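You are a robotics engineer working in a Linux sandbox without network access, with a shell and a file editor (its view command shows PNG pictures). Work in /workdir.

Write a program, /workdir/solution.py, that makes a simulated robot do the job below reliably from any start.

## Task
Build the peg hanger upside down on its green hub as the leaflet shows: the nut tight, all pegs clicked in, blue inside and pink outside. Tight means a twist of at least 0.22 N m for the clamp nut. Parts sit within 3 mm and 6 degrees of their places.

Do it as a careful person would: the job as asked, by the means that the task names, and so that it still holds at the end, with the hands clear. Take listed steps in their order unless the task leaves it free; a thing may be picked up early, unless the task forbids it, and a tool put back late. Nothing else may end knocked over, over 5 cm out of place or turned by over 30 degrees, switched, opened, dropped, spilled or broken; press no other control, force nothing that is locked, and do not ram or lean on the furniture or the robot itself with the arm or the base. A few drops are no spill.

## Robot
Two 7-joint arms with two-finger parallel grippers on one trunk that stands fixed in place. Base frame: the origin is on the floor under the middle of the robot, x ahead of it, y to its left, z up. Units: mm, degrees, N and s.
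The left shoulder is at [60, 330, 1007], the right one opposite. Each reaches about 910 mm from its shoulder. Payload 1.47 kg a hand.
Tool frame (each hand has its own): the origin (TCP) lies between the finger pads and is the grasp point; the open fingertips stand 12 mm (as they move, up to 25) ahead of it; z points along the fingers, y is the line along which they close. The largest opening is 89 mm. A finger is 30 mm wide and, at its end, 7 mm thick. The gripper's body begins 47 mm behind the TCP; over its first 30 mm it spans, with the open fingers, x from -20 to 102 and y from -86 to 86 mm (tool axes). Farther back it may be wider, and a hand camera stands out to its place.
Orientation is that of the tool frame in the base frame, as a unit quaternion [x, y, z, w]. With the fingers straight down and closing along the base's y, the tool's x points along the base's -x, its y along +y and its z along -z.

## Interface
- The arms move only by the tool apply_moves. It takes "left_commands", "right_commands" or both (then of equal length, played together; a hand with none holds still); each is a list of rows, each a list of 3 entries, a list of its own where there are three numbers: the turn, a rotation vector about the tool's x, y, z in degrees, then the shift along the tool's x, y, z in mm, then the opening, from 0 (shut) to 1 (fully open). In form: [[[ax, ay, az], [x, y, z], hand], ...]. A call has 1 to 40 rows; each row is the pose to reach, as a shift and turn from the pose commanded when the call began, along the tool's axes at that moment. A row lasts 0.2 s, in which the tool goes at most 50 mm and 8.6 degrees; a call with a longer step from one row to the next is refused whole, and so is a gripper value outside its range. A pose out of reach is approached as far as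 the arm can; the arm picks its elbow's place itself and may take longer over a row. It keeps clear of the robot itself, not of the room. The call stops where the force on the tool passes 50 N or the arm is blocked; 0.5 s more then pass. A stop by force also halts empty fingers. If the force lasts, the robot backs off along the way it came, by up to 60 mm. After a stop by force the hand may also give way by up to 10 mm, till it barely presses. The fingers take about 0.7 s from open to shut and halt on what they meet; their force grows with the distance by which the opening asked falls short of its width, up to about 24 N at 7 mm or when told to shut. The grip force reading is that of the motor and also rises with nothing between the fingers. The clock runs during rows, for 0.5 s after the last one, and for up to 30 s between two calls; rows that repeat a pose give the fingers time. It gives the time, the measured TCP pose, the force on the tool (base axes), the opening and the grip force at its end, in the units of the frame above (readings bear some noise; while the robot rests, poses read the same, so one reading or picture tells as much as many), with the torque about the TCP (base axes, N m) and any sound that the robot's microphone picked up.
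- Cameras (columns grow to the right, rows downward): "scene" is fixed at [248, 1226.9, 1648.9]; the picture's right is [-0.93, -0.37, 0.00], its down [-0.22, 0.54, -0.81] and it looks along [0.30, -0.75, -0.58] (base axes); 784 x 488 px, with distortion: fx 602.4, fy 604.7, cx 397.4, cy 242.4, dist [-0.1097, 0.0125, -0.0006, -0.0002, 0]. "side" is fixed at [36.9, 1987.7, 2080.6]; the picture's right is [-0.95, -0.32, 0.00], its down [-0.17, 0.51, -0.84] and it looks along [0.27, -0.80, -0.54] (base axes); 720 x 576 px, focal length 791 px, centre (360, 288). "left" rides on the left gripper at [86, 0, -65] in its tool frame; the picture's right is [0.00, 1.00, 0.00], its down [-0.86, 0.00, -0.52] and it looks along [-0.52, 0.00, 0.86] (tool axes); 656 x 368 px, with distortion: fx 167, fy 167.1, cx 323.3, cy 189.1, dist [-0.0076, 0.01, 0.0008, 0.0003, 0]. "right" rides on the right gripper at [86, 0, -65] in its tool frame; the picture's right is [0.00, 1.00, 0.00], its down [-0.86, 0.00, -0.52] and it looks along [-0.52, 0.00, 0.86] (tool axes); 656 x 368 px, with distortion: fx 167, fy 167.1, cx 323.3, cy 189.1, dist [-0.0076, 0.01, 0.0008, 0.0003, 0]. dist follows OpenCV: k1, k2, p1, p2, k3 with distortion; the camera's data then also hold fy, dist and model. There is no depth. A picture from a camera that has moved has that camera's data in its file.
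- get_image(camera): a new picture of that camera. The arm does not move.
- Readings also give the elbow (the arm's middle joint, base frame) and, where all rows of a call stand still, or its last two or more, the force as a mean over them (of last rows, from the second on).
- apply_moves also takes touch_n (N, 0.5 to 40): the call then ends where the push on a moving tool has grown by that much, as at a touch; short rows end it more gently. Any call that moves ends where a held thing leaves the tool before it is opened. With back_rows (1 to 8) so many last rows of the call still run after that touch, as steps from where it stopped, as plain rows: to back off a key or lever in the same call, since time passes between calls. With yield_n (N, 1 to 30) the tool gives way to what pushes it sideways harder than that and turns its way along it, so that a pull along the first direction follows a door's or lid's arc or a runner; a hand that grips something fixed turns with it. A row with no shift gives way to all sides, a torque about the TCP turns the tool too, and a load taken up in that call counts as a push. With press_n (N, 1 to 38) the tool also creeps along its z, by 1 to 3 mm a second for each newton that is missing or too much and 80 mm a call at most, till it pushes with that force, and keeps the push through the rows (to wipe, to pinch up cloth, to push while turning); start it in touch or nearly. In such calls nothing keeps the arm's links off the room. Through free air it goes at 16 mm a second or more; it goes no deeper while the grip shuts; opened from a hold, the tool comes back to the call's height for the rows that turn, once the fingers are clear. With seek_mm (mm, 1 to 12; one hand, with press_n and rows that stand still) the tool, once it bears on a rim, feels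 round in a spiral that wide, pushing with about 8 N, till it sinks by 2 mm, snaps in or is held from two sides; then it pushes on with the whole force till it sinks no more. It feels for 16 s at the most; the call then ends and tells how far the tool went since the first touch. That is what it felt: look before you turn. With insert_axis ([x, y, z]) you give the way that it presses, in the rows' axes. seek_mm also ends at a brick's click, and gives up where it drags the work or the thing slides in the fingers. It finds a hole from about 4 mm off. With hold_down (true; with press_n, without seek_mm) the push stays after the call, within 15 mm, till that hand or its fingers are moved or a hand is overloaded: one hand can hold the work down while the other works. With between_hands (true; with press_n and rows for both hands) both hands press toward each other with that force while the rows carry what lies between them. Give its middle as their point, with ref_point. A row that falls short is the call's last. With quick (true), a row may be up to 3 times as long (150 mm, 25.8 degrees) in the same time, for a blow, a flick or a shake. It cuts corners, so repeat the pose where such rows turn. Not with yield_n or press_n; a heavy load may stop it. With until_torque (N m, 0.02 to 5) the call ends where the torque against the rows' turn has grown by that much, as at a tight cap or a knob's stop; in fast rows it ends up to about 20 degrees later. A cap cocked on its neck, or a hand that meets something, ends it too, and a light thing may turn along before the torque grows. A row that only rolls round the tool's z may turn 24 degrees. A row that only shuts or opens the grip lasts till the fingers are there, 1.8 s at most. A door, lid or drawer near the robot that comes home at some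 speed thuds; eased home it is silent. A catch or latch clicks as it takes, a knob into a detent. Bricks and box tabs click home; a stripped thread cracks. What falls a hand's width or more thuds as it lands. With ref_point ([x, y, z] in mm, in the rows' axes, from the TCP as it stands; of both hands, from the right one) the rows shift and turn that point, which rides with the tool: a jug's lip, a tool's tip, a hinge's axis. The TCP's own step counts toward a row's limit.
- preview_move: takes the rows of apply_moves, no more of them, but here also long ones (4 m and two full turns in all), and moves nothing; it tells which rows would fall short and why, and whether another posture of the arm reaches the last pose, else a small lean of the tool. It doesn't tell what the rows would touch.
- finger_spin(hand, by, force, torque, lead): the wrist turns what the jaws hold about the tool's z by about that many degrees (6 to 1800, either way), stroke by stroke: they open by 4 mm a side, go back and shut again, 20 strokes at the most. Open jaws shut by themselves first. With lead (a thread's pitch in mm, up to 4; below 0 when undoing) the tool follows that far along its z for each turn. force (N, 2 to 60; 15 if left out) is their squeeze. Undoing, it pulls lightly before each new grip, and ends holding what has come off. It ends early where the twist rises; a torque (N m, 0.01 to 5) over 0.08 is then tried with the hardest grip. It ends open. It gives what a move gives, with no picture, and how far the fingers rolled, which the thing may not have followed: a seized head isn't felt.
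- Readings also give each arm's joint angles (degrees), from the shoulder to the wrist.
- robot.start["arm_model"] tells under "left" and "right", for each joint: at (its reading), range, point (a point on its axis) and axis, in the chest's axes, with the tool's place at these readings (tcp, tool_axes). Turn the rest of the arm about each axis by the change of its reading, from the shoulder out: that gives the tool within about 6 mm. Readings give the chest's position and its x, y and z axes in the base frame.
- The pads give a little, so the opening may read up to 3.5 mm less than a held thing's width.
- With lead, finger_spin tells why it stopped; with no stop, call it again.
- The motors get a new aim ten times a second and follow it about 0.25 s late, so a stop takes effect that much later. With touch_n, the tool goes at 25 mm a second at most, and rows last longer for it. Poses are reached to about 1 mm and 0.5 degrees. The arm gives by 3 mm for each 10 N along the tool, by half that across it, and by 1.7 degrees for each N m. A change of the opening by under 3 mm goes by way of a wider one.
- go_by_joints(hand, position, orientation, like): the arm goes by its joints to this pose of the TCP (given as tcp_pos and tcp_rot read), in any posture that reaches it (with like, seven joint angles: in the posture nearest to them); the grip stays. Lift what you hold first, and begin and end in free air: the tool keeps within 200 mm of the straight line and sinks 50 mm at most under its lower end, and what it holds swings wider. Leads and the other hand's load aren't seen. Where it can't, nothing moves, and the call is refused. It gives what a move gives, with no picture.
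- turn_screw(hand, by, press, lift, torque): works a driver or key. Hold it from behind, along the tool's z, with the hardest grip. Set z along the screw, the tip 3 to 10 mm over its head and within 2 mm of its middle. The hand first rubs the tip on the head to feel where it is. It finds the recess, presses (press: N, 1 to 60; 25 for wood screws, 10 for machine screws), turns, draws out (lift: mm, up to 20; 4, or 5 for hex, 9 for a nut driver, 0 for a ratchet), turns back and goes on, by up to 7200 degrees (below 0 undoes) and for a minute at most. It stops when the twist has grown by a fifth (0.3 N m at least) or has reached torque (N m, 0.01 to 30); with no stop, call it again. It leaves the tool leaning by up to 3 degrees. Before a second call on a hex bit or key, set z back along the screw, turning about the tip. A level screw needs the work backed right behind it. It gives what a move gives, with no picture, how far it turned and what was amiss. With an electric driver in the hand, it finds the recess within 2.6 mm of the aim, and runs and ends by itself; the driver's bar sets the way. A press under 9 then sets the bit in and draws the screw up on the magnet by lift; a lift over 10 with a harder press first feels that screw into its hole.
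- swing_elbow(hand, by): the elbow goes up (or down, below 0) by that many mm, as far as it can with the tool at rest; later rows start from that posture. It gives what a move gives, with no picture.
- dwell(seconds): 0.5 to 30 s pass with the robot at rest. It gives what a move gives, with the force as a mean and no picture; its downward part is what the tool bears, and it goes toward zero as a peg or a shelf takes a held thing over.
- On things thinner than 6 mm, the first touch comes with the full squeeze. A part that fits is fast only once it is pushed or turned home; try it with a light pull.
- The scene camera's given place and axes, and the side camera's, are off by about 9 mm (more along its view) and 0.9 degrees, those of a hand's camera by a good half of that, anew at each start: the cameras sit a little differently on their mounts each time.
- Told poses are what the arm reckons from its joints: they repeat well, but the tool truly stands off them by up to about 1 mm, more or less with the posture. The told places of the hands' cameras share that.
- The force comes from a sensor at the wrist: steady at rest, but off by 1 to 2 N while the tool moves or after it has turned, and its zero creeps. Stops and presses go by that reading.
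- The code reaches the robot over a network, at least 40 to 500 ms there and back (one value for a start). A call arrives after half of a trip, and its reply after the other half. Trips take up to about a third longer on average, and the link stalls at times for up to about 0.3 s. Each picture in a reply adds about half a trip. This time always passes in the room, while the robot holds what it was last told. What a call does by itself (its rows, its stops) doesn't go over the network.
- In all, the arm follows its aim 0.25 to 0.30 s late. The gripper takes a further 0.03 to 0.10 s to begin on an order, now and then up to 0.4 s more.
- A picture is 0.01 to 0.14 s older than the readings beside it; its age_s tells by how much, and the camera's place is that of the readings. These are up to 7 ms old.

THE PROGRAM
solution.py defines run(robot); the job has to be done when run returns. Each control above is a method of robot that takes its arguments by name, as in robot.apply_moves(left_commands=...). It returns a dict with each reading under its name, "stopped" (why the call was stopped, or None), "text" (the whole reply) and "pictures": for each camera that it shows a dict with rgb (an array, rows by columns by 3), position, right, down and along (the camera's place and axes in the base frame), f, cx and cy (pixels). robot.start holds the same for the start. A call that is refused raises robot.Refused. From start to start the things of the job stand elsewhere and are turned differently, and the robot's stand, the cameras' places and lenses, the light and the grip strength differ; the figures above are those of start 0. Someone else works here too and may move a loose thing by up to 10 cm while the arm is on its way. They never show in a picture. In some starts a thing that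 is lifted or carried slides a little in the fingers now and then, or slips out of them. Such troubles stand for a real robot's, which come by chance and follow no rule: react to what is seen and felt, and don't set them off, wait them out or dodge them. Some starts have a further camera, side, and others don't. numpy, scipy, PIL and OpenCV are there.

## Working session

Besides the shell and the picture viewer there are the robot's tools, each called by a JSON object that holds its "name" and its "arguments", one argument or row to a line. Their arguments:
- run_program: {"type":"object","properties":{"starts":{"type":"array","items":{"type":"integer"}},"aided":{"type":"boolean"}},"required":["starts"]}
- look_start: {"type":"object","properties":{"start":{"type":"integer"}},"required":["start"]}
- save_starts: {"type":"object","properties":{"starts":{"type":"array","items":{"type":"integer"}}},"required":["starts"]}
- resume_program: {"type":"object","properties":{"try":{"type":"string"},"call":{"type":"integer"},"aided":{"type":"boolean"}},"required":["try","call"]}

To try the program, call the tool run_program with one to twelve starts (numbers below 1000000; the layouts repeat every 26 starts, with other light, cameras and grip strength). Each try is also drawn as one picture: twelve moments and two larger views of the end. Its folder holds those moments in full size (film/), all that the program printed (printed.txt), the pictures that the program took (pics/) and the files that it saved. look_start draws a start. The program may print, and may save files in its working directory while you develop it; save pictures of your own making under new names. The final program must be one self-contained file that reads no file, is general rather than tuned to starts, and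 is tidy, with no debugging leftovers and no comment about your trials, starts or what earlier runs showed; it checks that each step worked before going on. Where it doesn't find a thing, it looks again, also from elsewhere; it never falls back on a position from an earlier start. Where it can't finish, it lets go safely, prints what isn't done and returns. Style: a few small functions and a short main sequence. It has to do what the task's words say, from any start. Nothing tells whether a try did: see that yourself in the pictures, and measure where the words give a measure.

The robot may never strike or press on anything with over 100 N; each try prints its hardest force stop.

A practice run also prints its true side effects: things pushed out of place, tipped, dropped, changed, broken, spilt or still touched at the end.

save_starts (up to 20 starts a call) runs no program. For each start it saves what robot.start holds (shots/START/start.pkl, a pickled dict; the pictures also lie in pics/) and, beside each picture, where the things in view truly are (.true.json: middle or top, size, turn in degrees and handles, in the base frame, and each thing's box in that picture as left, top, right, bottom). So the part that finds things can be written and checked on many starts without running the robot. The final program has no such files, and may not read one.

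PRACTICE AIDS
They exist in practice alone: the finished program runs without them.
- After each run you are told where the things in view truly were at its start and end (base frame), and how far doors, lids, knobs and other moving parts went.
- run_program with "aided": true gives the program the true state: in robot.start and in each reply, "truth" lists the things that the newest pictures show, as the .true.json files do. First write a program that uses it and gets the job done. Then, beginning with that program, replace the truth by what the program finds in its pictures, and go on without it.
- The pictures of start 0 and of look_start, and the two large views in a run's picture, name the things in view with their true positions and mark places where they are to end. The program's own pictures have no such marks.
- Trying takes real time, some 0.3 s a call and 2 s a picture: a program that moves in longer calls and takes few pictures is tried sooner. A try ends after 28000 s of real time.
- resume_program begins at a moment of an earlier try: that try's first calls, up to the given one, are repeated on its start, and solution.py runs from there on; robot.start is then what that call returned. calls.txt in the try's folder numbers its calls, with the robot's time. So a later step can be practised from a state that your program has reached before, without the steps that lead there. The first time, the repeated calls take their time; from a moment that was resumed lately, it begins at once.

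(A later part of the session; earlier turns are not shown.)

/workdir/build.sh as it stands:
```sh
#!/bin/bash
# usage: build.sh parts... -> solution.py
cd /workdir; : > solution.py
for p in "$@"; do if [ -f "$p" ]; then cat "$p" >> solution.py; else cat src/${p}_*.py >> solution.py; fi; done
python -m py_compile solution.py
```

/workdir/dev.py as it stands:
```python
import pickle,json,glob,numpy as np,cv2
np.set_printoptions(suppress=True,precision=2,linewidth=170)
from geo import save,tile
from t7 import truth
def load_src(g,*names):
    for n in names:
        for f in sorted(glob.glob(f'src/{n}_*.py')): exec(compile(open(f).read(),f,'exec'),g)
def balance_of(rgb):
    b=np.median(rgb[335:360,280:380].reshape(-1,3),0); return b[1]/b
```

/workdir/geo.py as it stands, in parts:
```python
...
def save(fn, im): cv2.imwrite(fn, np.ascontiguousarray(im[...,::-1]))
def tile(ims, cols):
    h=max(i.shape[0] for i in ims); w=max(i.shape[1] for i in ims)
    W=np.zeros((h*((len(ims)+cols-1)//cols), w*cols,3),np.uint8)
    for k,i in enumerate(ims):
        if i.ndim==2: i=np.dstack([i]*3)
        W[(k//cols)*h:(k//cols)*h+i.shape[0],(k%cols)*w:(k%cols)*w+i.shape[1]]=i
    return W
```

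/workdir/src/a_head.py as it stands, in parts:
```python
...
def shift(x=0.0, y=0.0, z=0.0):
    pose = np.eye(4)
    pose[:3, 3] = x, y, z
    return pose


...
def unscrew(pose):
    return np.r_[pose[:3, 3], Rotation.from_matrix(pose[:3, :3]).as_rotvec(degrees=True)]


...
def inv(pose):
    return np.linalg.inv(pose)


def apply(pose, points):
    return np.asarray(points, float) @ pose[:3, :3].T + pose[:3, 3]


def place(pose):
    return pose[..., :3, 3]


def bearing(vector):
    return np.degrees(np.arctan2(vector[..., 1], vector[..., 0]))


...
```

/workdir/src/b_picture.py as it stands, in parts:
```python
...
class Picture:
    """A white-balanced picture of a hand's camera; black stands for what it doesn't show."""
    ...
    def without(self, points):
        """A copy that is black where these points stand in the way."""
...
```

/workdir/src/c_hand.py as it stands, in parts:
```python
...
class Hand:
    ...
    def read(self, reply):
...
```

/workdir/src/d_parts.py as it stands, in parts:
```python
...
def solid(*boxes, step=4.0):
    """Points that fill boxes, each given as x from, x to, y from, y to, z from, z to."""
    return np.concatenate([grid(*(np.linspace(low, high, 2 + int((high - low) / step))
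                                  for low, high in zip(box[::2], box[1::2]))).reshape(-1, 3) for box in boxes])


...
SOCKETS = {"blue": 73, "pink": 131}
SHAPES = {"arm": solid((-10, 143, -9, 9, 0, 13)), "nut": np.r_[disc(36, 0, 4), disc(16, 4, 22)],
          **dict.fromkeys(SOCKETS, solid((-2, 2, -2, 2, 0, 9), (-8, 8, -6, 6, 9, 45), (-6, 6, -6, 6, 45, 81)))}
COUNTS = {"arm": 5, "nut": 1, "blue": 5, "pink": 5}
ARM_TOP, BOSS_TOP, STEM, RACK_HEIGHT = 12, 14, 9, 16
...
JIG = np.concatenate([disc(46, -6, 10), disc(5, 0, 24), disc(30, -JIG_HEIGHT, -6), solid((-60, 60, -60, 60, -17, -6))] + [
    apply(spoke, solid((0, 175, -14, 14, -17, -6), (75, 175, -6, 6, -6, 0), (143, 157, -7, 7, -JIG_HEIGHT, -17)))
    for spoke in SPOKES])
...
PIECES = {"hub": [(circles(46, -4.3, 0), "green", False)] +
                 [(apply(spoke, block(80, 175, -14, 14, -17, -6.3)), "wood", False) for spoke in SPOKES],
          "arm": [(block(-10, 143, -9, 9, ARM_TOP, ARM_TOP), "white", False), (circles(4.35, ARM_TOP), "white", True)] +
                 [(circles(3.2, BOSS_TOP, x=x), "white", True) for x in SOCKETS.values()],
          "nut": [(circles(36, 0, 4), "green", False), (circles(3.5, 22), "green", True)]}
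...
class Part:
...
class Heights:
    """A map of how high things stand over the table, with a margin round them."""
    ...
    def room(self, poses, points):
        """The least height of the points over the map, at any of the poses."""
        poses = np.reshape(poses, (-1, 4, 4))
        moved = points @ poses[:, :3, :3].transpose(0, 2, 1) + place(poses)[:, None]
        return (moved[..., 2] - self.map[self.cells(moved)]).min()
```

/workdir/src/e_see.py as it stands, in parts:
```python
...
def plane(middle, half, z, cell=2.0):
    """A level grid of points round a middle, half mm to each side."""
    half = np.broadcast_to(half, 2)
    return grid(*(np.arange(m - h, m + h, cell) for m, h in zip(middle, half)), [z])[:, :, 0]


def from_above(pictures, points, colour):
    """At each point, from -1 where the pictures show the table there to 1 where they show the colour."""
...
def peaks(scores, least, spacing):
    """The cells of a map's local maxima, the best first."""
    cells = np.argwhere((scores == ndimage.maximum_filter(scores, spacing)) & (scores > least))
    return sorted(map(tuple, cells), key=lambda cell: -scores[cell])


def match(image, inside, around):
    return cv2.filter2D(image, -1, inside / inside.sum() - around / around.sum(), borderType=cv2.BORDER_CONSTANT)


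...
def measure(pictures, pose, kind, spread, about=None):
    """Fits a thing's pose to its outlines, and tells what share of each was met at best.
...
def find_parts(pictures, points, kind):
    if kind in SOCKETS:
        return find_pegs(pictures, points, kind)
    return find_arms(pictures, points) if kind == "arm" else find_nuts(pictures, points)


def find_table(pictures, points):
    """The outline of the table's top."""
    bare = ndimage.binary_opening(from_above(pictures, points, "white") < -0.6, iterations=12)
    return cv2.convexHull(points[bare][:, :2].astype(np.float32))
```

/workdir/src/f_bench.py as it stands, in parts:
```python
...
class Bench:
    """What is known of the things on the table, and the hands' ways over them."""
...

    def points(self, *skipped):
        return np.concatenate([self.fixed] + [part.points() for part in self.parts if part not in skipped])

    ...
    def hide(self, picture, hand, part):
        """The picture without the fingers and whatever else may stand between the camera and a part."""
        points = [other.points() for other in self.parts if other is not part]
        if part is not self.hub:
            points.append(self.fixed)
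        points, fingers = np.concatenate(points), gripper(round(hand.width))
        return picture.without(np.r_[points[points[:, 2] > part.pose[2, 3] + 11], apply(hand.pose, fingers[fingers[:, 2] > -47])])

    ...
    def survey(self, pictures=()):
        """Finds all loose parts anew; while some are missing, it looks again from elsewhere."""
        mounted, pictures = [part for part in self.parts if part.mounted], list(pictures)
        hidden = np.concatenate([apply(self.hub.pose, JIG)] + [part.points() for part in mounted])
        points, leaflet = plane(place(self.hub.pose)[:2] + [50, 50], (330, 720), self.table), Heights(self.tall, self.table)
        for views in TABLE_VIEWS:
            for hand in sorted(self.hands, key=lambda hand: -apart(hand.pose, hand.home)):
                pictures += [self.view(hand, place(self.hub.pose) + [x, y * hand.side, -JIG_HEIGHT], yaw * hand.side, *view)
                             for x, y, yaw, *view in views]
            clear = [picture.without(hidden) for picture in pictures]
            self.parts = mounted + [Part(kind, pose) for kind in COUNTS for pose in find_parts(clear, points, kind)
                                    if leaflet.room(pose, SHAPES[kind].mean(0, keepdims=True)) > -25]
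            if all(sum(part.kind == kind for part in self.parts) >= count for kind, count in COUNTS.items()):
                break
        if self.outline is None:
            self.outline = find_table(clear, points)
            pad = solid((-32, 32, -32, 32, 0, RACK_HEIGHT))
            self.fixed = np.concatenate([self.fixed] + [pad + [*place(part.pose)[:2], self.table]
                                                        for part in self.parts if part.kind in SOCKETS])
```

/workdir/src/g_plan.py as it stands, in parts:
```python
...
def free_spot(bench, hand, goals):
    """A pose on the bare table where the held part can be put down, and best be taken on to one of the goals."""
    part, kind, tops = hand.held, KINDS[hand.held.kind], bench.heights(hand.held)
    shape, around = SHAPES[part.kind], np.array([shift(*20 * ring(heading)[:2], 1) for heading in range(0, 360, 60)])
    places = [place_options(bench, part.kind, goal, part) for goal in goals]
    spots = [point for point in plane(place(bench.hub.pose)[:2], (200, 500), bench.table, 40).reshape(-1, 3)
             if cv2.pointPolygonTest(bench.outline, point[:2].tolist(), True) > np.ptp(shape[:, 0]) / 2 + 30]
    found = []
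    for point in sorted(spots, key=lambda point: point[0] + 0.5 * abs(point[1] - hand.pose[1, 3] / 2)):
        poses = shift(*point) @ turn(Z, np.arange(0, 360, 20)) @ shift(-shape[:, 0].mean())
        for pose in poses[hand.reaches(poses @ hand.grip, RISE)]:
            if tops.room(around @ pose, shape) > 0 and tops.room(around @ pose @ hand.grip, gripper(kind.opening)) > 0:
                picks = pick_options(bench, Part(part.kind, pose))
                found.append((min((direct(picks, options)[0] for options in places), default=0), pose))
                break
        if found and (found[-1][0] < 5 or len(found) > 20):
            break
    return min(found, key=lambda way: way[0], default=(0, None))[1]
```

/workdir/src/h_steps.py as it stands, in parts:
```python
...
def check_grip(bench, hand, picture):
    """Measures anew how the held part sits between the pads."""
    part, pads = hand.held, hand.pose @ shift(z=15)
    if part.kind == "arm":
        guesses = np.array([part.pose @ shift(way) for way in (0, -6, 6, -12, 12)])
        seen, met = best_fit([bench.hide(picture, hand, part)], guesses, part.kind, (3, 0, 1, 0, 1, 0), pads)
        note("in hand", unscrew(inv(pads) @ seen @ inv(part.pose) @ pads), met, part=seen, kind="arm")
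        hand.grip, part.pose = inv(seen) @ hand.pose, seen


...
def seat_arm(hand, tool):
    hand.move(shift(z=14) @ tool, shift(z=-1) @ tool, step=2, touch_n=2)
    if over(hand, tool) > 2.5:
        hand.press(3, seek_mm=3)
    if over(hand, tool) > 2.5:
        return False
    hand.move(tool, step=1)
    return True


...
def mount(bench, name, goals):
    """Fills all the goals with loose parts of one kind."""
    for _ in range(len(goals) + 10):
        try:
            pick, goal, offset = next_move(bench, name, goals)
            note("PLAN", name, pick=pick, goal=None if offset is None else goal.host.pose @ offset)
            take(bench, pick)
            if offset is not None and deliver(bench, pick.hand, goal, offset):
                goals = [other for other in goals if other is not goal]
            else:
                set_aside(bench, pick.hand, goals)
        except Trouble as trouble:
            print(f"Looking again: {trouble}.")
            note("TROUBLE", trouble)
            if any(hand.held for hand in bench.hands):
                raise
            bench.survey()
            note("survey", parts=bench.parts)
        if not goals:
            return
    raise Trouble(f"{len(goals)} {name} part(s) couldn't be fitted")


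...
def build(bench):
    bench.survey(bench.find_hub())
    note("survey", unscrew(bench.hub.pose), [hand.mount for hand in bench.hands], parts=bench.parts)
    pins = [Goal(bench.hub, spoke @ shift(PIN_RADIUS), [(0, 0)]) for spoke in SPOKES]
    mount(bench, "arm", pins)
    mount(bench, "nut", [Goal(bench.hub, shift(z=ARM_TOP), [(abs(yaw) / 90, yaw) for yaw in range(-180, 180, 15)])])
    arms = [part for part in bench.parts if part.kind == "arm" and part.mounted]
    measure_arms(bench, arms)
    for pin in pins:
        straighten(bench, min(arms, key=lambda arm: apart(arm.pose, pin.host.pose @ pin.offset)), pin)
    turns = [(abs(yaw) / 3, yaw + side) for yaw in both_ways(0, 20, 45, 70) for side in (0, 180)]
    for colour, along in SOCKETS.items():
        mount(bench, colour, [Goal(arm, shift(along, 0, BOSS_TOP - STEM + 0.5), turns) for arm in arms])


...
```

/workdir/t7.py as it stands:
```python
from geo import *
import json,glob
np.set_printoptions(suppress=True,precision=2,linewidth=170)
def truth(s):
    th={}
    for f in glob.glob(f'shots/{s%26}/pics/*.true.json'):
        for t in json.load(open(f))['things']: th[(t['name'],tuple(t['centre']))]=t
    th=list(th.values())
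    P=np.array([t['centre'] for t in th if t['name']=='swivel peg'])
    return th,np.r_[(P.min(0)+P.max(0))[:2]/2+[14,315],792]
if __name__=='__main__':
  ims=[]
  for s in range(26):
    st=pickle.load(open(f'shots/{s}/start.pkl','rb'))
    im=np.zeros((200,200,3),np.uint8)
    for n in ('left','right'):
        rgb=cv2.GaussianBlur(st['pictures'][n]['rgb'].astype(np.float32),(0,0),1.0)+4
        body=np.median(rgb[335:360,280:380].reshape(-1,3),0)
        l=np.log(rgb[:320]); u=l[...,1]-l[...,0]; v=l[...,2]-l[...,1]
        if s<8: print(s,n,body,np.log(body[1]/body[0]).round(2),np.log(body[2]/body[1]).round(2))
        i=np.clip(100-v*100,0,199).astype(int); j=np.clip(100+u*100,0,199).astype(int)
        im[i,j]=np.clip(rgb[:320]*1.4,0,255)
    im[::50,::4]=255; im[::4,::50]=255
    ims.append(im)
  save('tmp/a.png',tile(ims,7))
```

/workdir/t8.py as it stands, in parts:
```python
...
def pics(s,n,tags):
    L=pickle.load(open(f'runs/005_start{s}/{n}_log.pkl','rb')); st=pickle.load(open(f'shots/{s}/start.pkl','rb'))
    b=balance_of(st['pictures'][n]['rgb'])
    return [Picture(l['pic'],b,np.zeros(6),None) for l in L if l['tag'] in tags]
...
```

```bash
cd /workdir && sed -n '69p;200p;348p;374p' runs/015_start0/trace.txt; sed -n '70,99p;164,178p;228,246p' runs/015_start0/trace.txt | cut -c1-250
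```

```text
     arm [784, 395, 175]; arm [737, 233, 50]; arm [662, 318, 175]; arm [482, 145, 76]; arm [489, 371, 45]; nut [588, -83, 0]; blue [532, -185, 3]; blue [628, -185, 0]; blue [628, -185, 0]; blue [628, -245, -6]; blue [628, -245, -6]; blue [628, -245, -6]; blue [628, -185, 0]; blue [628, -185, 0]; blue [628, -245, -6]; blue [676, -245, -4]; blue [676, -245, -4]; blue [676, -245, -4]; blue [676, -245, -4]; blue [676, -245, -4]; blue [532, -245, 3]; pink [676, -185, 0]; pink [676, -185, 0]; pink [676, -185, -1]; pink [676, -185, 0]; pink [724, -245, 0]; pink [724, -245, 1]; pink [724, -185, 2]; pink [724, -185, 2]; pink [724, -245, 1]; pink [724, -245, 0]; pink [724, -245, 0]; pink [724, -185, 2]; pink [724, -185, 2]; pink [724, -185, 2]; pink [724, -245, 0]; pink [724, -245, 0]; pink [724, -185, 3]; pink [580, -245, -6]; pink [579, -183, 89]
     arm [534, 333, 68]; nut [587, -84, 0]; blue [531, -185, 1]; blue [531, -185, 0]; blue [531, -185, 1]; blue [531, -185, 1]; blue [627, -245, -2]; blue [627, -245, -3]; blue [627, -245, -8]; blue [627, -185, 1]; blue [627, -185, -4]; blue [627, -245, -3]; blue [627, -245, -3]; blue [627, -245, -3]; blue [627, -185, 1]; blue [627, -245, -3]; blue [627, -245, -3]; blue [627, -245, -3]; blue [627, -185, 1]; blue [675, -245, -3]; blue [675, -245, -3]; blue [675, -245, -3]; blue [675, -245, -3]; blue [675, -245, -3]; blue [675, -245, -3]; blue [675, -245, -3]; blue [675, -245, -3]; blue [531, -245, 2]; pink [675, -185, 0]; pink [675, -185, 0]; pink [675, -185, 1]; pink [675, -185, 1]; pink [675, -185, 0]; pink [675, -185, 1]; pink [723, -245, -1]; pink [723, -245, -1]; pink [723, -245, -1]; pink [723, -185, 1]; pink [723, -185, 2]; pink [723, -185, 2]; pink [723, -245, -1]; pink [723, -245, -1]; pink [723, -245, -1]; pink [723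, -185, 1]; pink [723, -185, 2]; pink [723, -185, 2]; pink [723, -245, -1]; pink [723, -245, -1]; pink [723, -185, 2]; pink [723, -185, 2]; pink [579, -245, -7]; pink [579, -185, -3]
     blue [532, -245, -3]; blue [532, -245, -3]; blue [628, -245, -2]; blue [628, -245, -3]; blue [628, -245, -8]; blue [628, -185, 0]; blue [627, -185, -15]; blue [628, -245, -3]; blue [628, -245, -3]; blue [628, -185, 0]; blue [628, -185, 0]; blue [628, -185, 0]; blue [628, -245, -3]; blue [628, -185, 0]; blue [676, -245, -4]; blue [676, -245, -4]; blue [676, -245, -4]; blue [676, -245, -4]; blue [676, -245, -4]; blue [676, -245, -4]; blue [676, -245, -4]; blue [676, -245, -4]; blue [532, -185, 0]; pink [580, -245, -4]; pink [580, -245, -4]; pink [580, -245, -4]; pink [580, -245, -4]; pink [580, -245, -4]; pink [580, -245, -4]; pink [579, -185, -5]; pink [579, -185, -5]; pink [675, -185, -1]; pink [675, -185, 0]; pink [675, -185, 0]; pink [675, -185, 0]; pink [675, -185, -1]; pink [675, -185, -1]; pink [724, -245, -1]; pink [724, -245, 0]; pink [724, -245, 0]; pink [723, -185, 1]; pink [723, -185, 2]; pink [723, -185, 2]; pink [724, -245, -1]; pink [724, -245, 0]; pink [724, -245, 0]; pink [723, -185, 2]; pink [723, -185, 2]; pink [723, -185, 2]; pink [724, -245, -1]; pink [724, -245, 0]; pink [724, -245, -1]; pink [723, -185, 2]; pink [723, -185, 2]
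     blue [531, -245, -4]; blue [531, -245, -5]; blue [531, -245, -5]; blue [628, -245, -3]; blue [628, -245, -16]; blue [627, -185, 1]; blue [627, -185, -4]; blue [628, -245, -3]; blue [628, -245, -3]; blue [628, -245, -3]; blue [628, -245, -3]; blue [627, -185, 1]; blue [628, -245, -3]; blue [628, -245, -3]; blue [675, -245, -3]; blue [675, -245, -4]; blue [675, -245, -4]; blue [675, -245, -4]; blue [675, -245, -4]; blue [675, -245, -4]; blue [675, -245, -4]; blue [675, -245, -4]; blue [489, 815, 122]; blue [532, -185, 2]; pink [580, -245, -5]; pink [580, -245, -5]; pink [580, -245, -5]; pink [579, -185, -7]; pink [580, -245, -5]; pink [580, -245, -5]; pink [579, -185, -7]; pink [675, -185, 1]; pink [675, -185, 2]; pink [675, -185, 1]; pink [675, -185, 1]; pink [675, -185, 1]; pink [675, -185, 1]; pink [723, -245, 0]; pink [723, -245, 0]; pink [723, -185, 1]; pink [723, -185, 1]; pink [723, -185, 1]; pink [723, -245, 0]; pink [723, -245, 0]; pink [723, -245, 0]; pink [723, -185, 1]; pink [723, -185, 1]; pink [723, -185, 2]; pink [723, -245, 0]; pink [723, -245, 0]; pink [723, -245, 0]; pink [723, -185, 1]; pink [723, -185, 1]; pink [723, -245, 0]
   # PLAN arm left at [482.4 145.4 720.6] grip [102.    0.    2.5] tilt 0 side 180 slant [0. 0. 0.] exit [-17.3  10.    0. ] goal [ 620.    83.7  794.1 -143.9]
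68 152.1 go_by r   [329.8, -519.8, 1057.1] F [0.5, 1.0, -0.2] w 88.9  cpu 26.5
69 154.3 go_by l   [507.1, 244.0, 826.8] F [1.1, 0.2, 0.3] w 88.9  
70 155.9 apply l 4r  [507.3, 244.4, 775.3] F [0.6, 0.4, 0.6] w 27.7  
71 pic left 26 
   # last look arm [-0.28, 0.48, 0.0, 0.0, 0.0, -0.46] [0.78, 0.78, 0.0, 1.0] ERR [-1.3 -0.4  0.6] yaw 0.3 tilt 0
72 158.8 apply l 9r {'touch_n': 5} [508.2, 244.1, 747.0] F [-0.1, 0.0, 0.1] w 27.7  
73 159.9 apply l 1r  [508.2, 244.1, 747.0] F [-0.2, -0.2, 0.1] w 17.9  
74 162.8 apply l 11r  [490.4, 254.1, 827.2] F [0.0, 0.0, -0.9] w 17.9  
75 164.1 apply l 2r  [490.4, 254.5, 872.1] F [0.2, 0.3, 0.0] w 17.9  
76 168.2 go_by l   [537.3, 23.7, 872.4] F [0.4, -0.2, -0.1] w 17.9  
77 169.6 apply l 3r  [537.0, 22.6, 840.0] F [0.7, -0.1, -0.2] w 17.9  
78 pic left 27 
   # in hand [2.61, -0.0, -2.42, 0.0, 1.19, -0.0] [0.26, 0.07, 0.81, 0.94] ERR [1.1 1.2 3.7] yaw 0.0 tilt 0
   # host [0.4, 0.75, 0.0, 0.0, 0.0, 0.0] [0.2, 0.0, 0.0, 0.11, 0.0, 0.66]
79 172.6 apply l 12r {'touch_n': 2} [536.9, 23.5, 828.3] F [1.1, 0.4, -1.0] w 17.9 ['stopped in row 8 (left hand): TOUCH'] 
80 190.9 apply l 3r {'press_n': 3, 'seek_mm': 3} [538.4, 20.3, 821.0] F [5.0, 3.0, 2.2] w 17.9 ['the left tool went since the first touch: [1.6, -3.1, -1.4]'] 
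81 192.2 apply l 2r  [534.1, 17.6, 838.7] F [0.0, 0.3, -0.4] w 17.9  
82 193.2 apply l 1r  [534.1, 17.1, 854.0] F [0.0, 0.4, -0.7] w 17.9  
83 194.2 go_by l   [534.9, 21.9, 853.9] F [-0.2, 0.1, -0.3] w 17.9  
84 195.3 apply l 2r  [536.4, 22.4, 837.9] F [-0.4, 0.0, -0.3] w 17.9  
85 pic left 28 
   # in hand [-2.06, 0.0, 1.96, -0.0, -0.65, -0.0] [0.44, 0.52, 0.69, 1.0] ERR [-0.3 -0.5  1.6] yaw -0.3 tilt 1
   # host [0.5, 0.38, 0.0, 0.0, 0.0, 0.0] [0.09, 0.0, 0.0, 0.09, 0.0, 0.61]
86 199.0 apply l 11r {'touch_n': 2} [537.3, 23.3, 821.4] F [-0.1, -0.2, 0.0] w 17.9 ['stopped in row 11 (left hand): TOUCH'] 
87 200.1 apply l 2r  [537.9, 23.2, 821.4] F [0.3, 0.1, 1.6] w 17.9  
88 201.6 apply l 1r  [537.3, 24.0, 819.8] F [0.1, -0.1, 0.2] w 28.1  
89 202.8 apply l 2r  [536.8, 24.3, 845.1] F [-0.3, -0.4, 0.1] w 28.1  
90 pic left 29 
   # left [-0.88, -0.62, 0.7, 0.0, 0.0, -0.05] [0.83, 0.7, 1.0, 1.0] ERR [-0.4  0.6  0.8] yaw 0.0 tilt 0
   # PLAN arm left at [488.8 371.4 720.6] grip [52.   0.   2.5] tilt 0 side 180 slant [-0.  0. -0.] exit [0. 0. 0.] goal [650.8  73.7 794.1 -71.9]
140 304.7 apply l 1r  [722.4, 100.0, 857.0] F [0.1, -0.2, -0.1] w 28.1  
141 307.4 go_by l   [525.5, 408.1, 856.7] F [0.7, 0.0, 0.1] w 28.1  
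142 309.1 apply l 5r  [526.0, 408.1, 775.5] F [0.5, -0.1, 0.2] w 28.1  
143 pic left 39 
   # last look arm [-0.13, -0.02, 0.0, 0.0, 0.0, -0.04] [0.81, 1.0, 1.0, 0.94] ERR [-0.9 -0.1  0.6] yaw 0.5 tilt 0
144 311.8 apply l 8r {'touch_n': 5} [526.0, 407.9, 747.2] F [-0.3, -0.1, 0.1] w 28.1  
145 313.0 apply l 1r  [525.8, 407.9, 747.0] F [-0.2, 0.3, 0.1] w 17.9  
146 315.7 apply l 10r  [525.6, 407.7, 827.4] F [0.2, -0.1, -0.8] w 17.9  
147 317.0 apply l 2r  [524.8, 407.6, 872.0] F [-0.2, -0.1, -0.5] w 17.9  
148 320.0 go_by l   [601.2, 323.6, 882.6] F [-0.3, -1.7, -0.7] w 0.0 ['heard: thud', 'stopped (left hand): the held thing left the tool'] 
   # TROUBLE a part slipped out of the fingers
149 321.2 apply l 2r  [600.5, 327.0, 928.0] F [0.5, -0.3, -0.3] w 0.0  
150 323.6 go_by l   [538.0, 260.7, 927.3] F [0.4, -0.2, -0.2] w 0.0  
151 324.7 apply l 1r  [539.4, 260.7, 910.4] F [0.2, -0.4, 0.0] w 0.0  
192 428.7 apply l 10r {'touch_n': 5} [587.1, -82.7, 750.7] F [0.0, 0.3, 0.1] w 46.0  
193 430.0 apply l 1r  [587.2, -82.8, 751.0] F [-0.1, 0.0, 0.1] w 33.4  
194 432.9 apply l 10r  [587.1, -83.3, 830.9] F [0.2, -0.4, -0.2] w 33.4  
195 434.2 apply l 2r  [586.9, -83.5, 875.4] F [-0.3, 0.0, -0.9] w 33.1  
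196 435.5 go_by l   [642.6, 100.2, 876.3] F [0.3, 0.3, -1.4] w 33.1  
197 436.8 apply l 3r  [642.0, 100.0, 852.8] F [0.1, 0.1, -0.5] w 33.1  
198 pic left 52 
   # host [0.46, -0.24, 0.0, 0.0, 0.0, 0.0] [0.22, 0.01, 0.06, 0.0, 0.0, 0.19]
199 439.4 apply l 10r {'touch_n': 3} [642.7, 99.0, 844.5] F [-0.6, 0.2, 0.3] w 33.1 ['stopped in row 7 (left hand): TOUCH'] 
200 481.5 finge l  {'by': 720, 'force': 20, 'torque': 0.3, 'lead': 1.25} [642.4, 99.6, 842.5] F [-0.8, 0.1, 0.4] w 50.5 ['fingers rolled: 720.0', 'strokes: 5'] 
201 532.1 finge l  {'by': 720, 'force': 20, 'torque': 0.3, 'lead': 1.25} [642.3, 99.1, 842.0] F [-1.0, 0.3, 0.4] w 50.5 ['fingers rolled: 720.0', 'strokes: 5'] 
202 582.7 finge l  {'by': 720, 'force': 20, 'torque': 0.3, 'lead': 1.25} [642.3, 99.0, 840.2] F [-0.9, 0.2, 0.3] w 50.5 ['fingers rolled: 720.0', 'strokes: 5'] 
203 603.6 finge l  {'by': 720, 'force': 20, 'torque': 0.3, 'lead': 1.25} [642.7, 98.5, 840.6] F [-0.3, 0.0, 0.2] w 49.8 ['fingers rolled: 11.0', 'strokes: 2', 'stopped: the twist at the wrist rose to the torque asked for'] 
204 604.5 apply l 1r  [642.7, 98.5, 840.6] F [-0.2, 0.1, 0.1] w 45.6  
205 605.6 apply l 2r  [642.6, 98.7, 857.5] F [-0.5, 0.1, 0.0] w 45.6  
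206 pic left 53 
   # left [-0.04, -0.25, 0.67, 0.0, 0.0, 0.0] [0.34, 0.44] ERR [-0.8 -0.4  0.7] yaw -31.9 tilt 0
207 607.2 apply l 1r  [642.3, 98.1, 888.3] F [-0.4, 0.1, 0.3] w 45.6  
208 610.5 go_by l   [650.3, 140.0, 886.9] F [-0.7, 0.2, 0.7] w 45.6  
```

View /workdir/runs/015_start0/film.png

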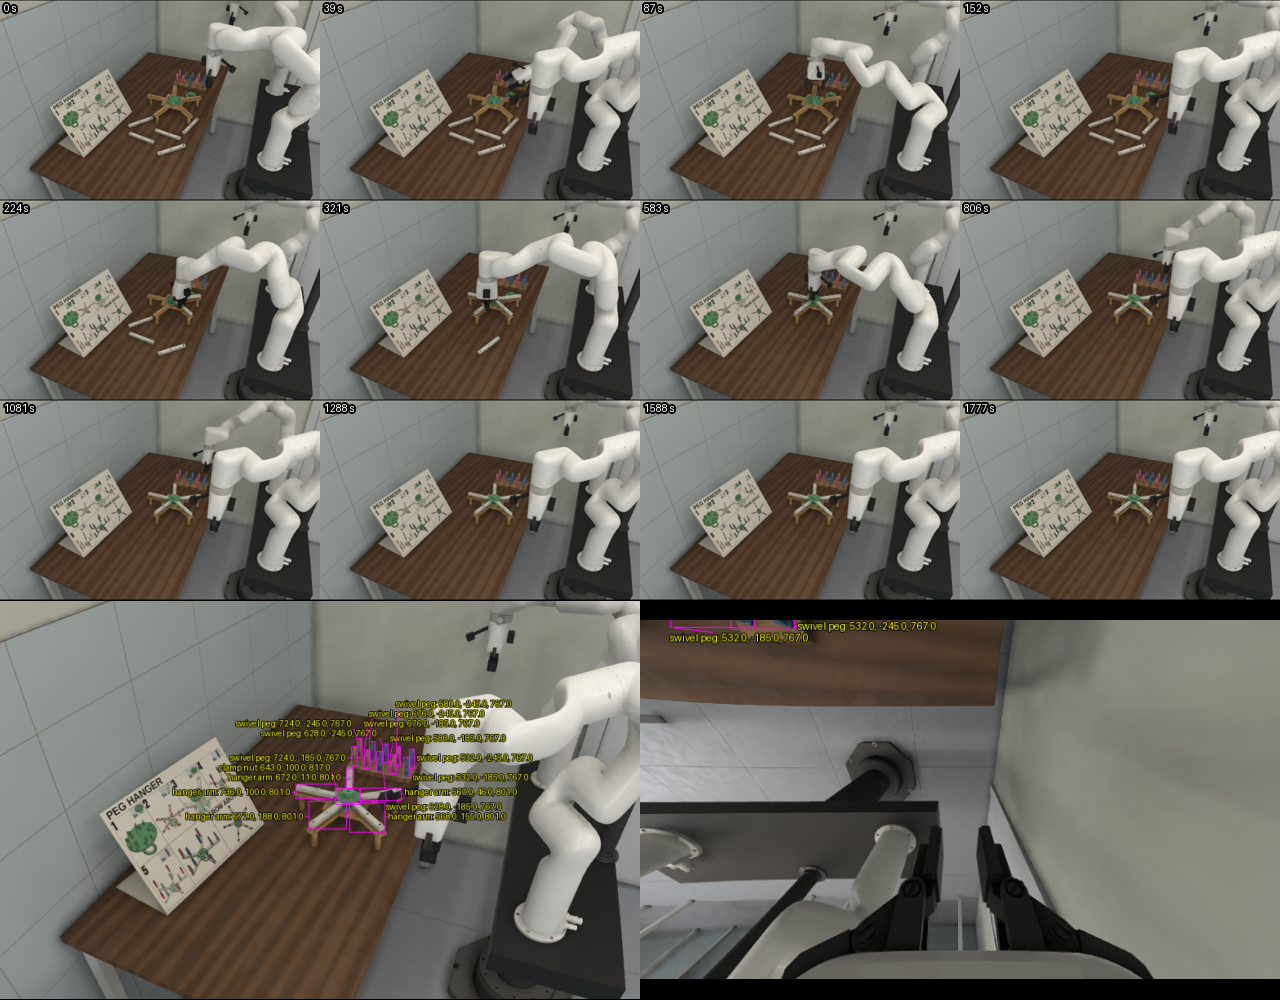

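```bash
cd /workdir && cat > rep.py <<'E'
# replay helper: pictures of a run with the program's state at that moment
from dev import *
load_src(globals(),'a','b','c','d','e','f','g')
def note(*a,**k): pass
load_src(globals(),'h')
from off import overlay as _o
import off,time
class FH: pass
class Run:
    def __init__(s,name):
        s.dir=glob.glob(f'runs/{name}*')[0]; s.P=pickle.load(open(s.dir+'/pics.pkl','rb')); s.F=pickle.load(open(s.dir+'/fixed.pkl','rb'))
        s.final=s.P[-1]['state']
    def at(s,i):
        p=s.P[i]; st=p['state']; k=int(p['hand']=='right'); h=FH(); h.__dict__.update(st['hands'][k]); h.name=p['hand']
        h.balance,h.mount=s.final['hands'][k]['balance'],s.final['hands'][k]['mount']
        b=Bench.__new__(Bench); b.hub=Part('hub',s.final['hub']); b.table=s.final['table']; b.fixed=s.F['fixed']; b.tall=s.F['tall']; b.outline=s.F['outline']; b.parts=[]
        for kind,pose,m in st['parts']: q=Part(kind,pose); q.mounted=m; b.parts.append(q)
        h.held=None if h.held is None else b.parts[h.held]
        return b,h,Picture(p['pic'],h),p['truth']
def overlay(p,items,k=3,box=None,reach=1.2):
    off.PIECES,off.find_edges=PIECES,find_edges
    return _o(p,items,k,box,reach)
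E
cat > t24.py <<'E'
from rep import *
r=Run('015'); ims=[]
for i in range(len(r.P)):
    b,h,p,t=r.at(i)
    if h.held and len(ims)<6:
        im=overlay(b.hide(p,h,h.held),[(h.held.pose,h.held.kind)],3)[:900,600:1350]; im2=overlay(b.hide(p,h,b.hub),[(b.hub.pose,'hub')],3)[:900,600:1350]
        ims+=[im,im2] if i in(27,31) or h.held.kind=='nut' else [im]
save('tmp/a.png',cv2.resize(tile(ims,3),None,fx=.8,fy=.8,interpolation=cv2.INTER_AREA))
E
python t24.py
```

```text
(no output)
```

View /workdir/tmp/a.png

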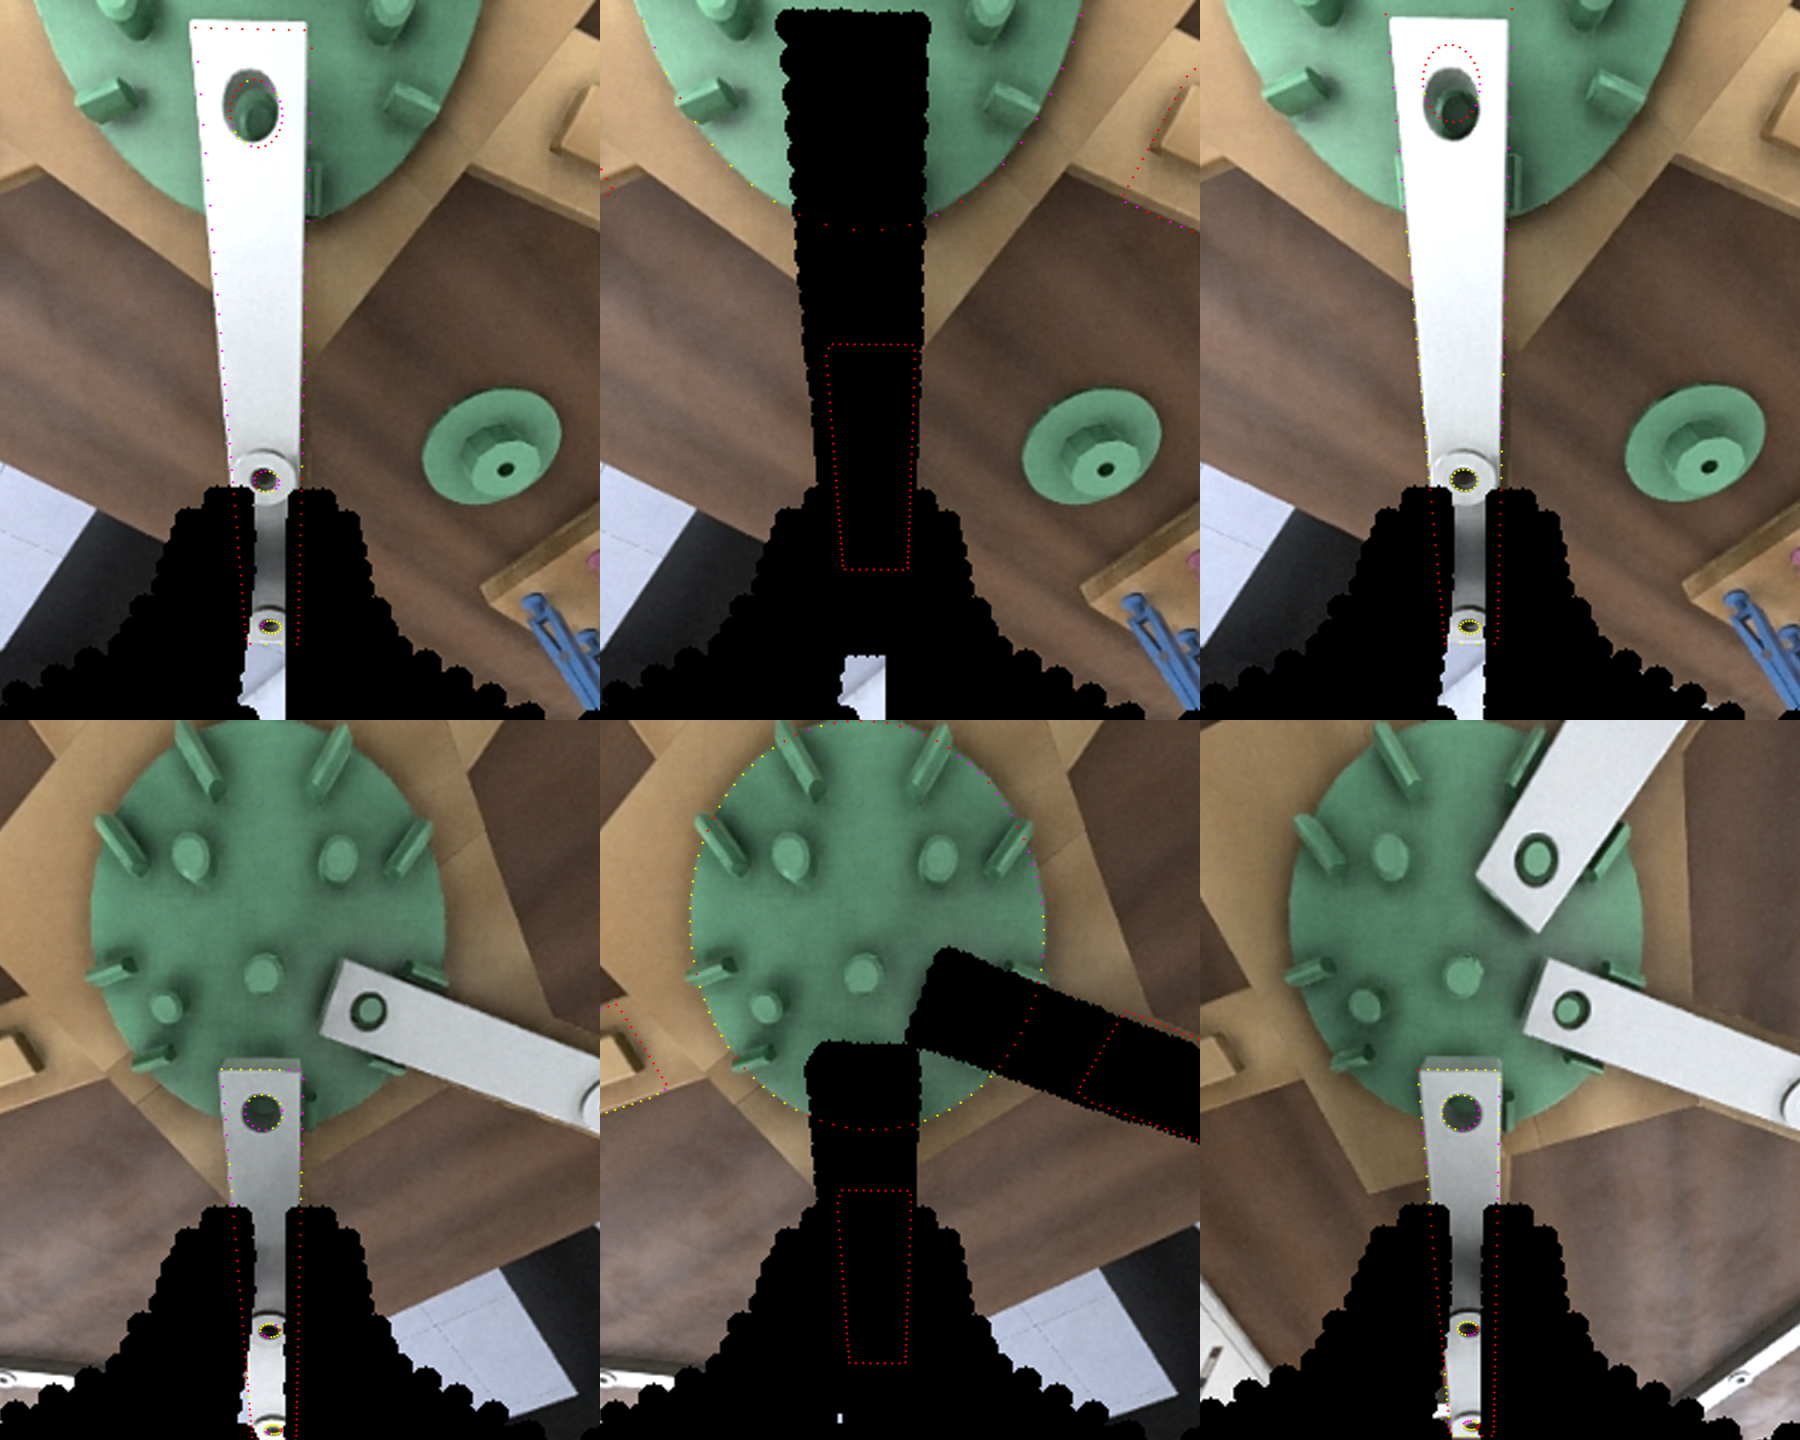

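```bash
cd /workdir && cat > t24.py <<'E'
from rep import *
r=Run('015'); ims=[]
for i in range(len(r.P)):
    b,h,p,t=r.at(i)
    if h.held and h.held.kind=='arm':
        part,pads=h.held,h.pose@shift(z=15); q=b.hide(p,h,part); line=f'{i}'
        for sp in((3,1,0,0,0,1),(3,1,1,0,1,1)):
            seen,met=measure([q],part.pose,'arm',sp,pads); line+=f' | {unscrew(inv(pads)@seen@inv(part.pose)@pads)} {met} root {(place(seen)-place(part.pose))@h.pose[:3,:3]}'
        host,met=measure([b.hide(p,h,b.hub)],b.hub.pose,'hub',(.7,.7,0,0,0,0)); print(line,'hub',(place(host)-place(b.hub.pose))@h.pose[:3,:3],met[0].round(2))
E
python t24.py
```

```text
27 | [ 0.82 -0.7   0.   -0.   -0.   -0.05] [0.59 0.42 0.69 1.  ] root [ 0.82 -0.8   0.  ] | [ 0.74 -0.66 -0.35 -0.    0.03 -0.06] [0.58 0.42 0.88 1.  ] root [ 0.75 -0.77 -0.4 ] hub [ 0.76 -0.37 -0.  ] 0.2
28 | [-2.4  -0.52  0.   -0.   -0.    0.22] [0.24 1.   0.12 0.19] root [-2.4  -0.12 -0.  ] | [-1.9  -0.42  2.07  0.   -1.01  0.04] [0.59 0.46 1.   1.  ] root [-2.04 -0.36  3.93] hub [ 0.63 -0.02 -0.01] 0.09
31 | [-0.58 -0.48 -0.    0.    0.   -0.11] [0.33 0.75 0.94 0.88] root [-0.58 -0.58  0.  ] | [ 0.02 -0.41 -0.7   0.    0.04 -0.13] [0.36 1.   0.94 0.88] root [ 0.02 -0.53 -0.74] hub [0.45 0.31 0.01] 0.62
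34 | [-0.39  0.49 -0.    0.    0.   -0.05] [0.39 0.94 0.81 0.75] root [-0.39  0.44 -0.  ] | [-0.06  0.55 -0.61  0.    0.02 -0.08] [0.39 1.   0.81 0.75] root [-0.06  0.48 -0.63] hub [0.63 0.27 0.  ] 0.53
37 | [ 0.27  0.53 -0.   -0.   -0.   -0.1 ] [0.42 1.   0.5  0.38] root [ 0.27  0.44 -0.  ] | [ 0.63  0.64 -0.88  0.   -0.03 -0.11] [0.46 1.   0.81 0.75] root [ 0.62  0.53 -0.86] hub [ 0.64 -0.4  -0.01] 0.37
49 | [ 1.37  0.09  0.    0.   -0.   -0.19] [0.42 0.69 0.88 0.  ] root [ 1.37 -0.08  0.  ] | [ 1.84  0.02 -0.18  0.    1.35  0.02] [0.43 1.   0.88 0.81] root [ 2.09  0.04 -1.41] hub [ 0.97 -0.52 -0.01] 0.38
```

```bash
cd /workdir && python - <<'E'
def sub(f,a,b):
    s=open(f).read(); assert a in s,(f,a); open(f,'w').write(s.replace(a,b))
sub('src/e_see.py','''    """The cells of a map's local maxima, the best first."""
    cells = np.argwhere((scores == ndimage.maximum_filter(scores, spacing)) & (scores > least))
    return sorted(map(tuple, cells), key=lambda cell: -scores[cell])
''','''    """The cells of a map's local maxima, the best first."""
    scores = ndimage.gaussian_filter(scores.astype(float), 0.7)
    cells, found = np.argwhere((scores == ndimage.maximum_filter(scores, spacing)) & (scores > least)), []
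    for cell in sorted(map(tuple, cells), key=lambda cell: -scores[cell]):
        if all(abs(np.subtract(cell, other)).max() > spacing / 2 for other in found):
            found.append(cell)
    return found
''')
sub('src/h_steps.py','(3, 0, 1, 0, 1, 0), pads)','(3, 1, 1, 0, 1, 1), pads)')
sub('src/h_steps.py','shift(z=-1) @ tool, step=2, touch_n=2)','shift(z=-1) @ tool, step=2, touch_n=3)')
sub('src/h_steps.py','range(len(goals) + 10)','range(len(goals) + 5)')
sub('src/f_bench.py','''            self.parts = mounted + [Part(kind, pose) for kind in COUNTS for pose in find_parts(clear, points, kind)
                                    if leaflet.room(pose, SHAPES[kind].mean(0, keepdims=True)) > -25]
''','''            self.outline = find_table(clear, points) if self.outline is None else self.outline
            found = [Part(kind, pose) for kind in COUNTS for pose in find_parts(clear, points, kind)]
            self.parts = mounted + [part for part in found if self.from_edge(part.points().mean(0)) > -20
                                    and leaflet.room(np.eye(4), part.points().mean(0, keepdims=True)) > -25]
''')
sub('src/f_bench.py','''        if self.outline is None:
            self.outline = find_table(clear, points)
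            pad = solid((-32, 32, -32, 32, 0, RACK_HEIGHT))
            self.fixed = np.concatenate([self.fixed] + [pad + [*place(part.pose)[:2], self.table]
                                                        for part in self.parts if part.kind in SOCKETS])
''','''
    def mark_rack(self):
        pad = solid((-32, 32, -32, 32, 0, RACK_HEIGHT))
        self.fixed = np.concatenate([self.fixed] + [pad + [*place(part.pose)[:2], self.table]
                                                    for part in self.parts if part.kind in SOCKETS])
''')
sub('src/f_bench.py','''    def points(self, *skipped):''','''    def from_edge(self, point):
        return cv2.pointPolygonTest(self.outline, point[:2].tolist(), True)

    def points(self, *skipped):''')
sub('src/g_plan.py','cv2.pointPolygonTest(bench.outline, point[:2].tolist(), True) >','bench.from_edge(point) >')
sub('src/h_steps.py','''    note("survey", unscrew''','''    bench.mark_rack()
    note("survey", unscrew''')
E
cat > t25.py <<'E'
from rep import *
import sys
r=Run(sys.argv[1]); idx=eval(sys.argv[2]); A=[r.at(i) for i in idx]; b=A[-1][0]; t=time.time()
hidden=np.concatenate([apply(b.hub.pose,JIG)]+[p.points() for p in b.parts if p.mounted]); clear=[a[2].without(hidden) for a in A]
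pts=plane(place(b.hub.pose)[:2]+[50,50],(330,720),b.table); o=find_table(clear,pts); print(o[:,0].min(0),o[:,0].max(0))
for k in COUNTS: print(k,[np.r_[place(p)[:2],bearing(p[:3,0])].round().astype(int).tolist() for p in find_parts(clear,pts,k)],round(time.time()-t,1))
im=np.dstack([from_above(clear,pts+12*Z,'white')*.5+.5,from_above(clear,pts+4*Z,'green')*.5+.5,np.zeros(pts.shape[:2])])
H=Heights(b.tall,720); im[...,2]=(H.map[H.cells(pts)]-720)/280
save('tmp/a.png',cv2.resize((im[::-1,::-1]*255).astype(np.uint8),None,fx=1.5,fy=1.5))
E
python t25.py 015 "list(range(4))+[4,5,10,11,12,17]+list(range(18,26))"; ./build.sh a b c d e f g h tmp/spy.py
```

```text
[ 420.27 -570.12] [1020.27  795.88]
arm [[784, 395, 175], [737, 233, 51], [662, 318, 175], [482, 145, 76], [489, 371, 45]] 2.9
nut [[588, -83, 0]] 3.8
blue [[676, -245, -4], [628, -245, -6], [628, -185, 0], [532, -185, 2], [532, -245, 3]] 6.1
pink [[724, -245, 0], [724, -185, 2], [676, -185, 0], [579, -245, 0], [579, -185, -2]] 7.3
```

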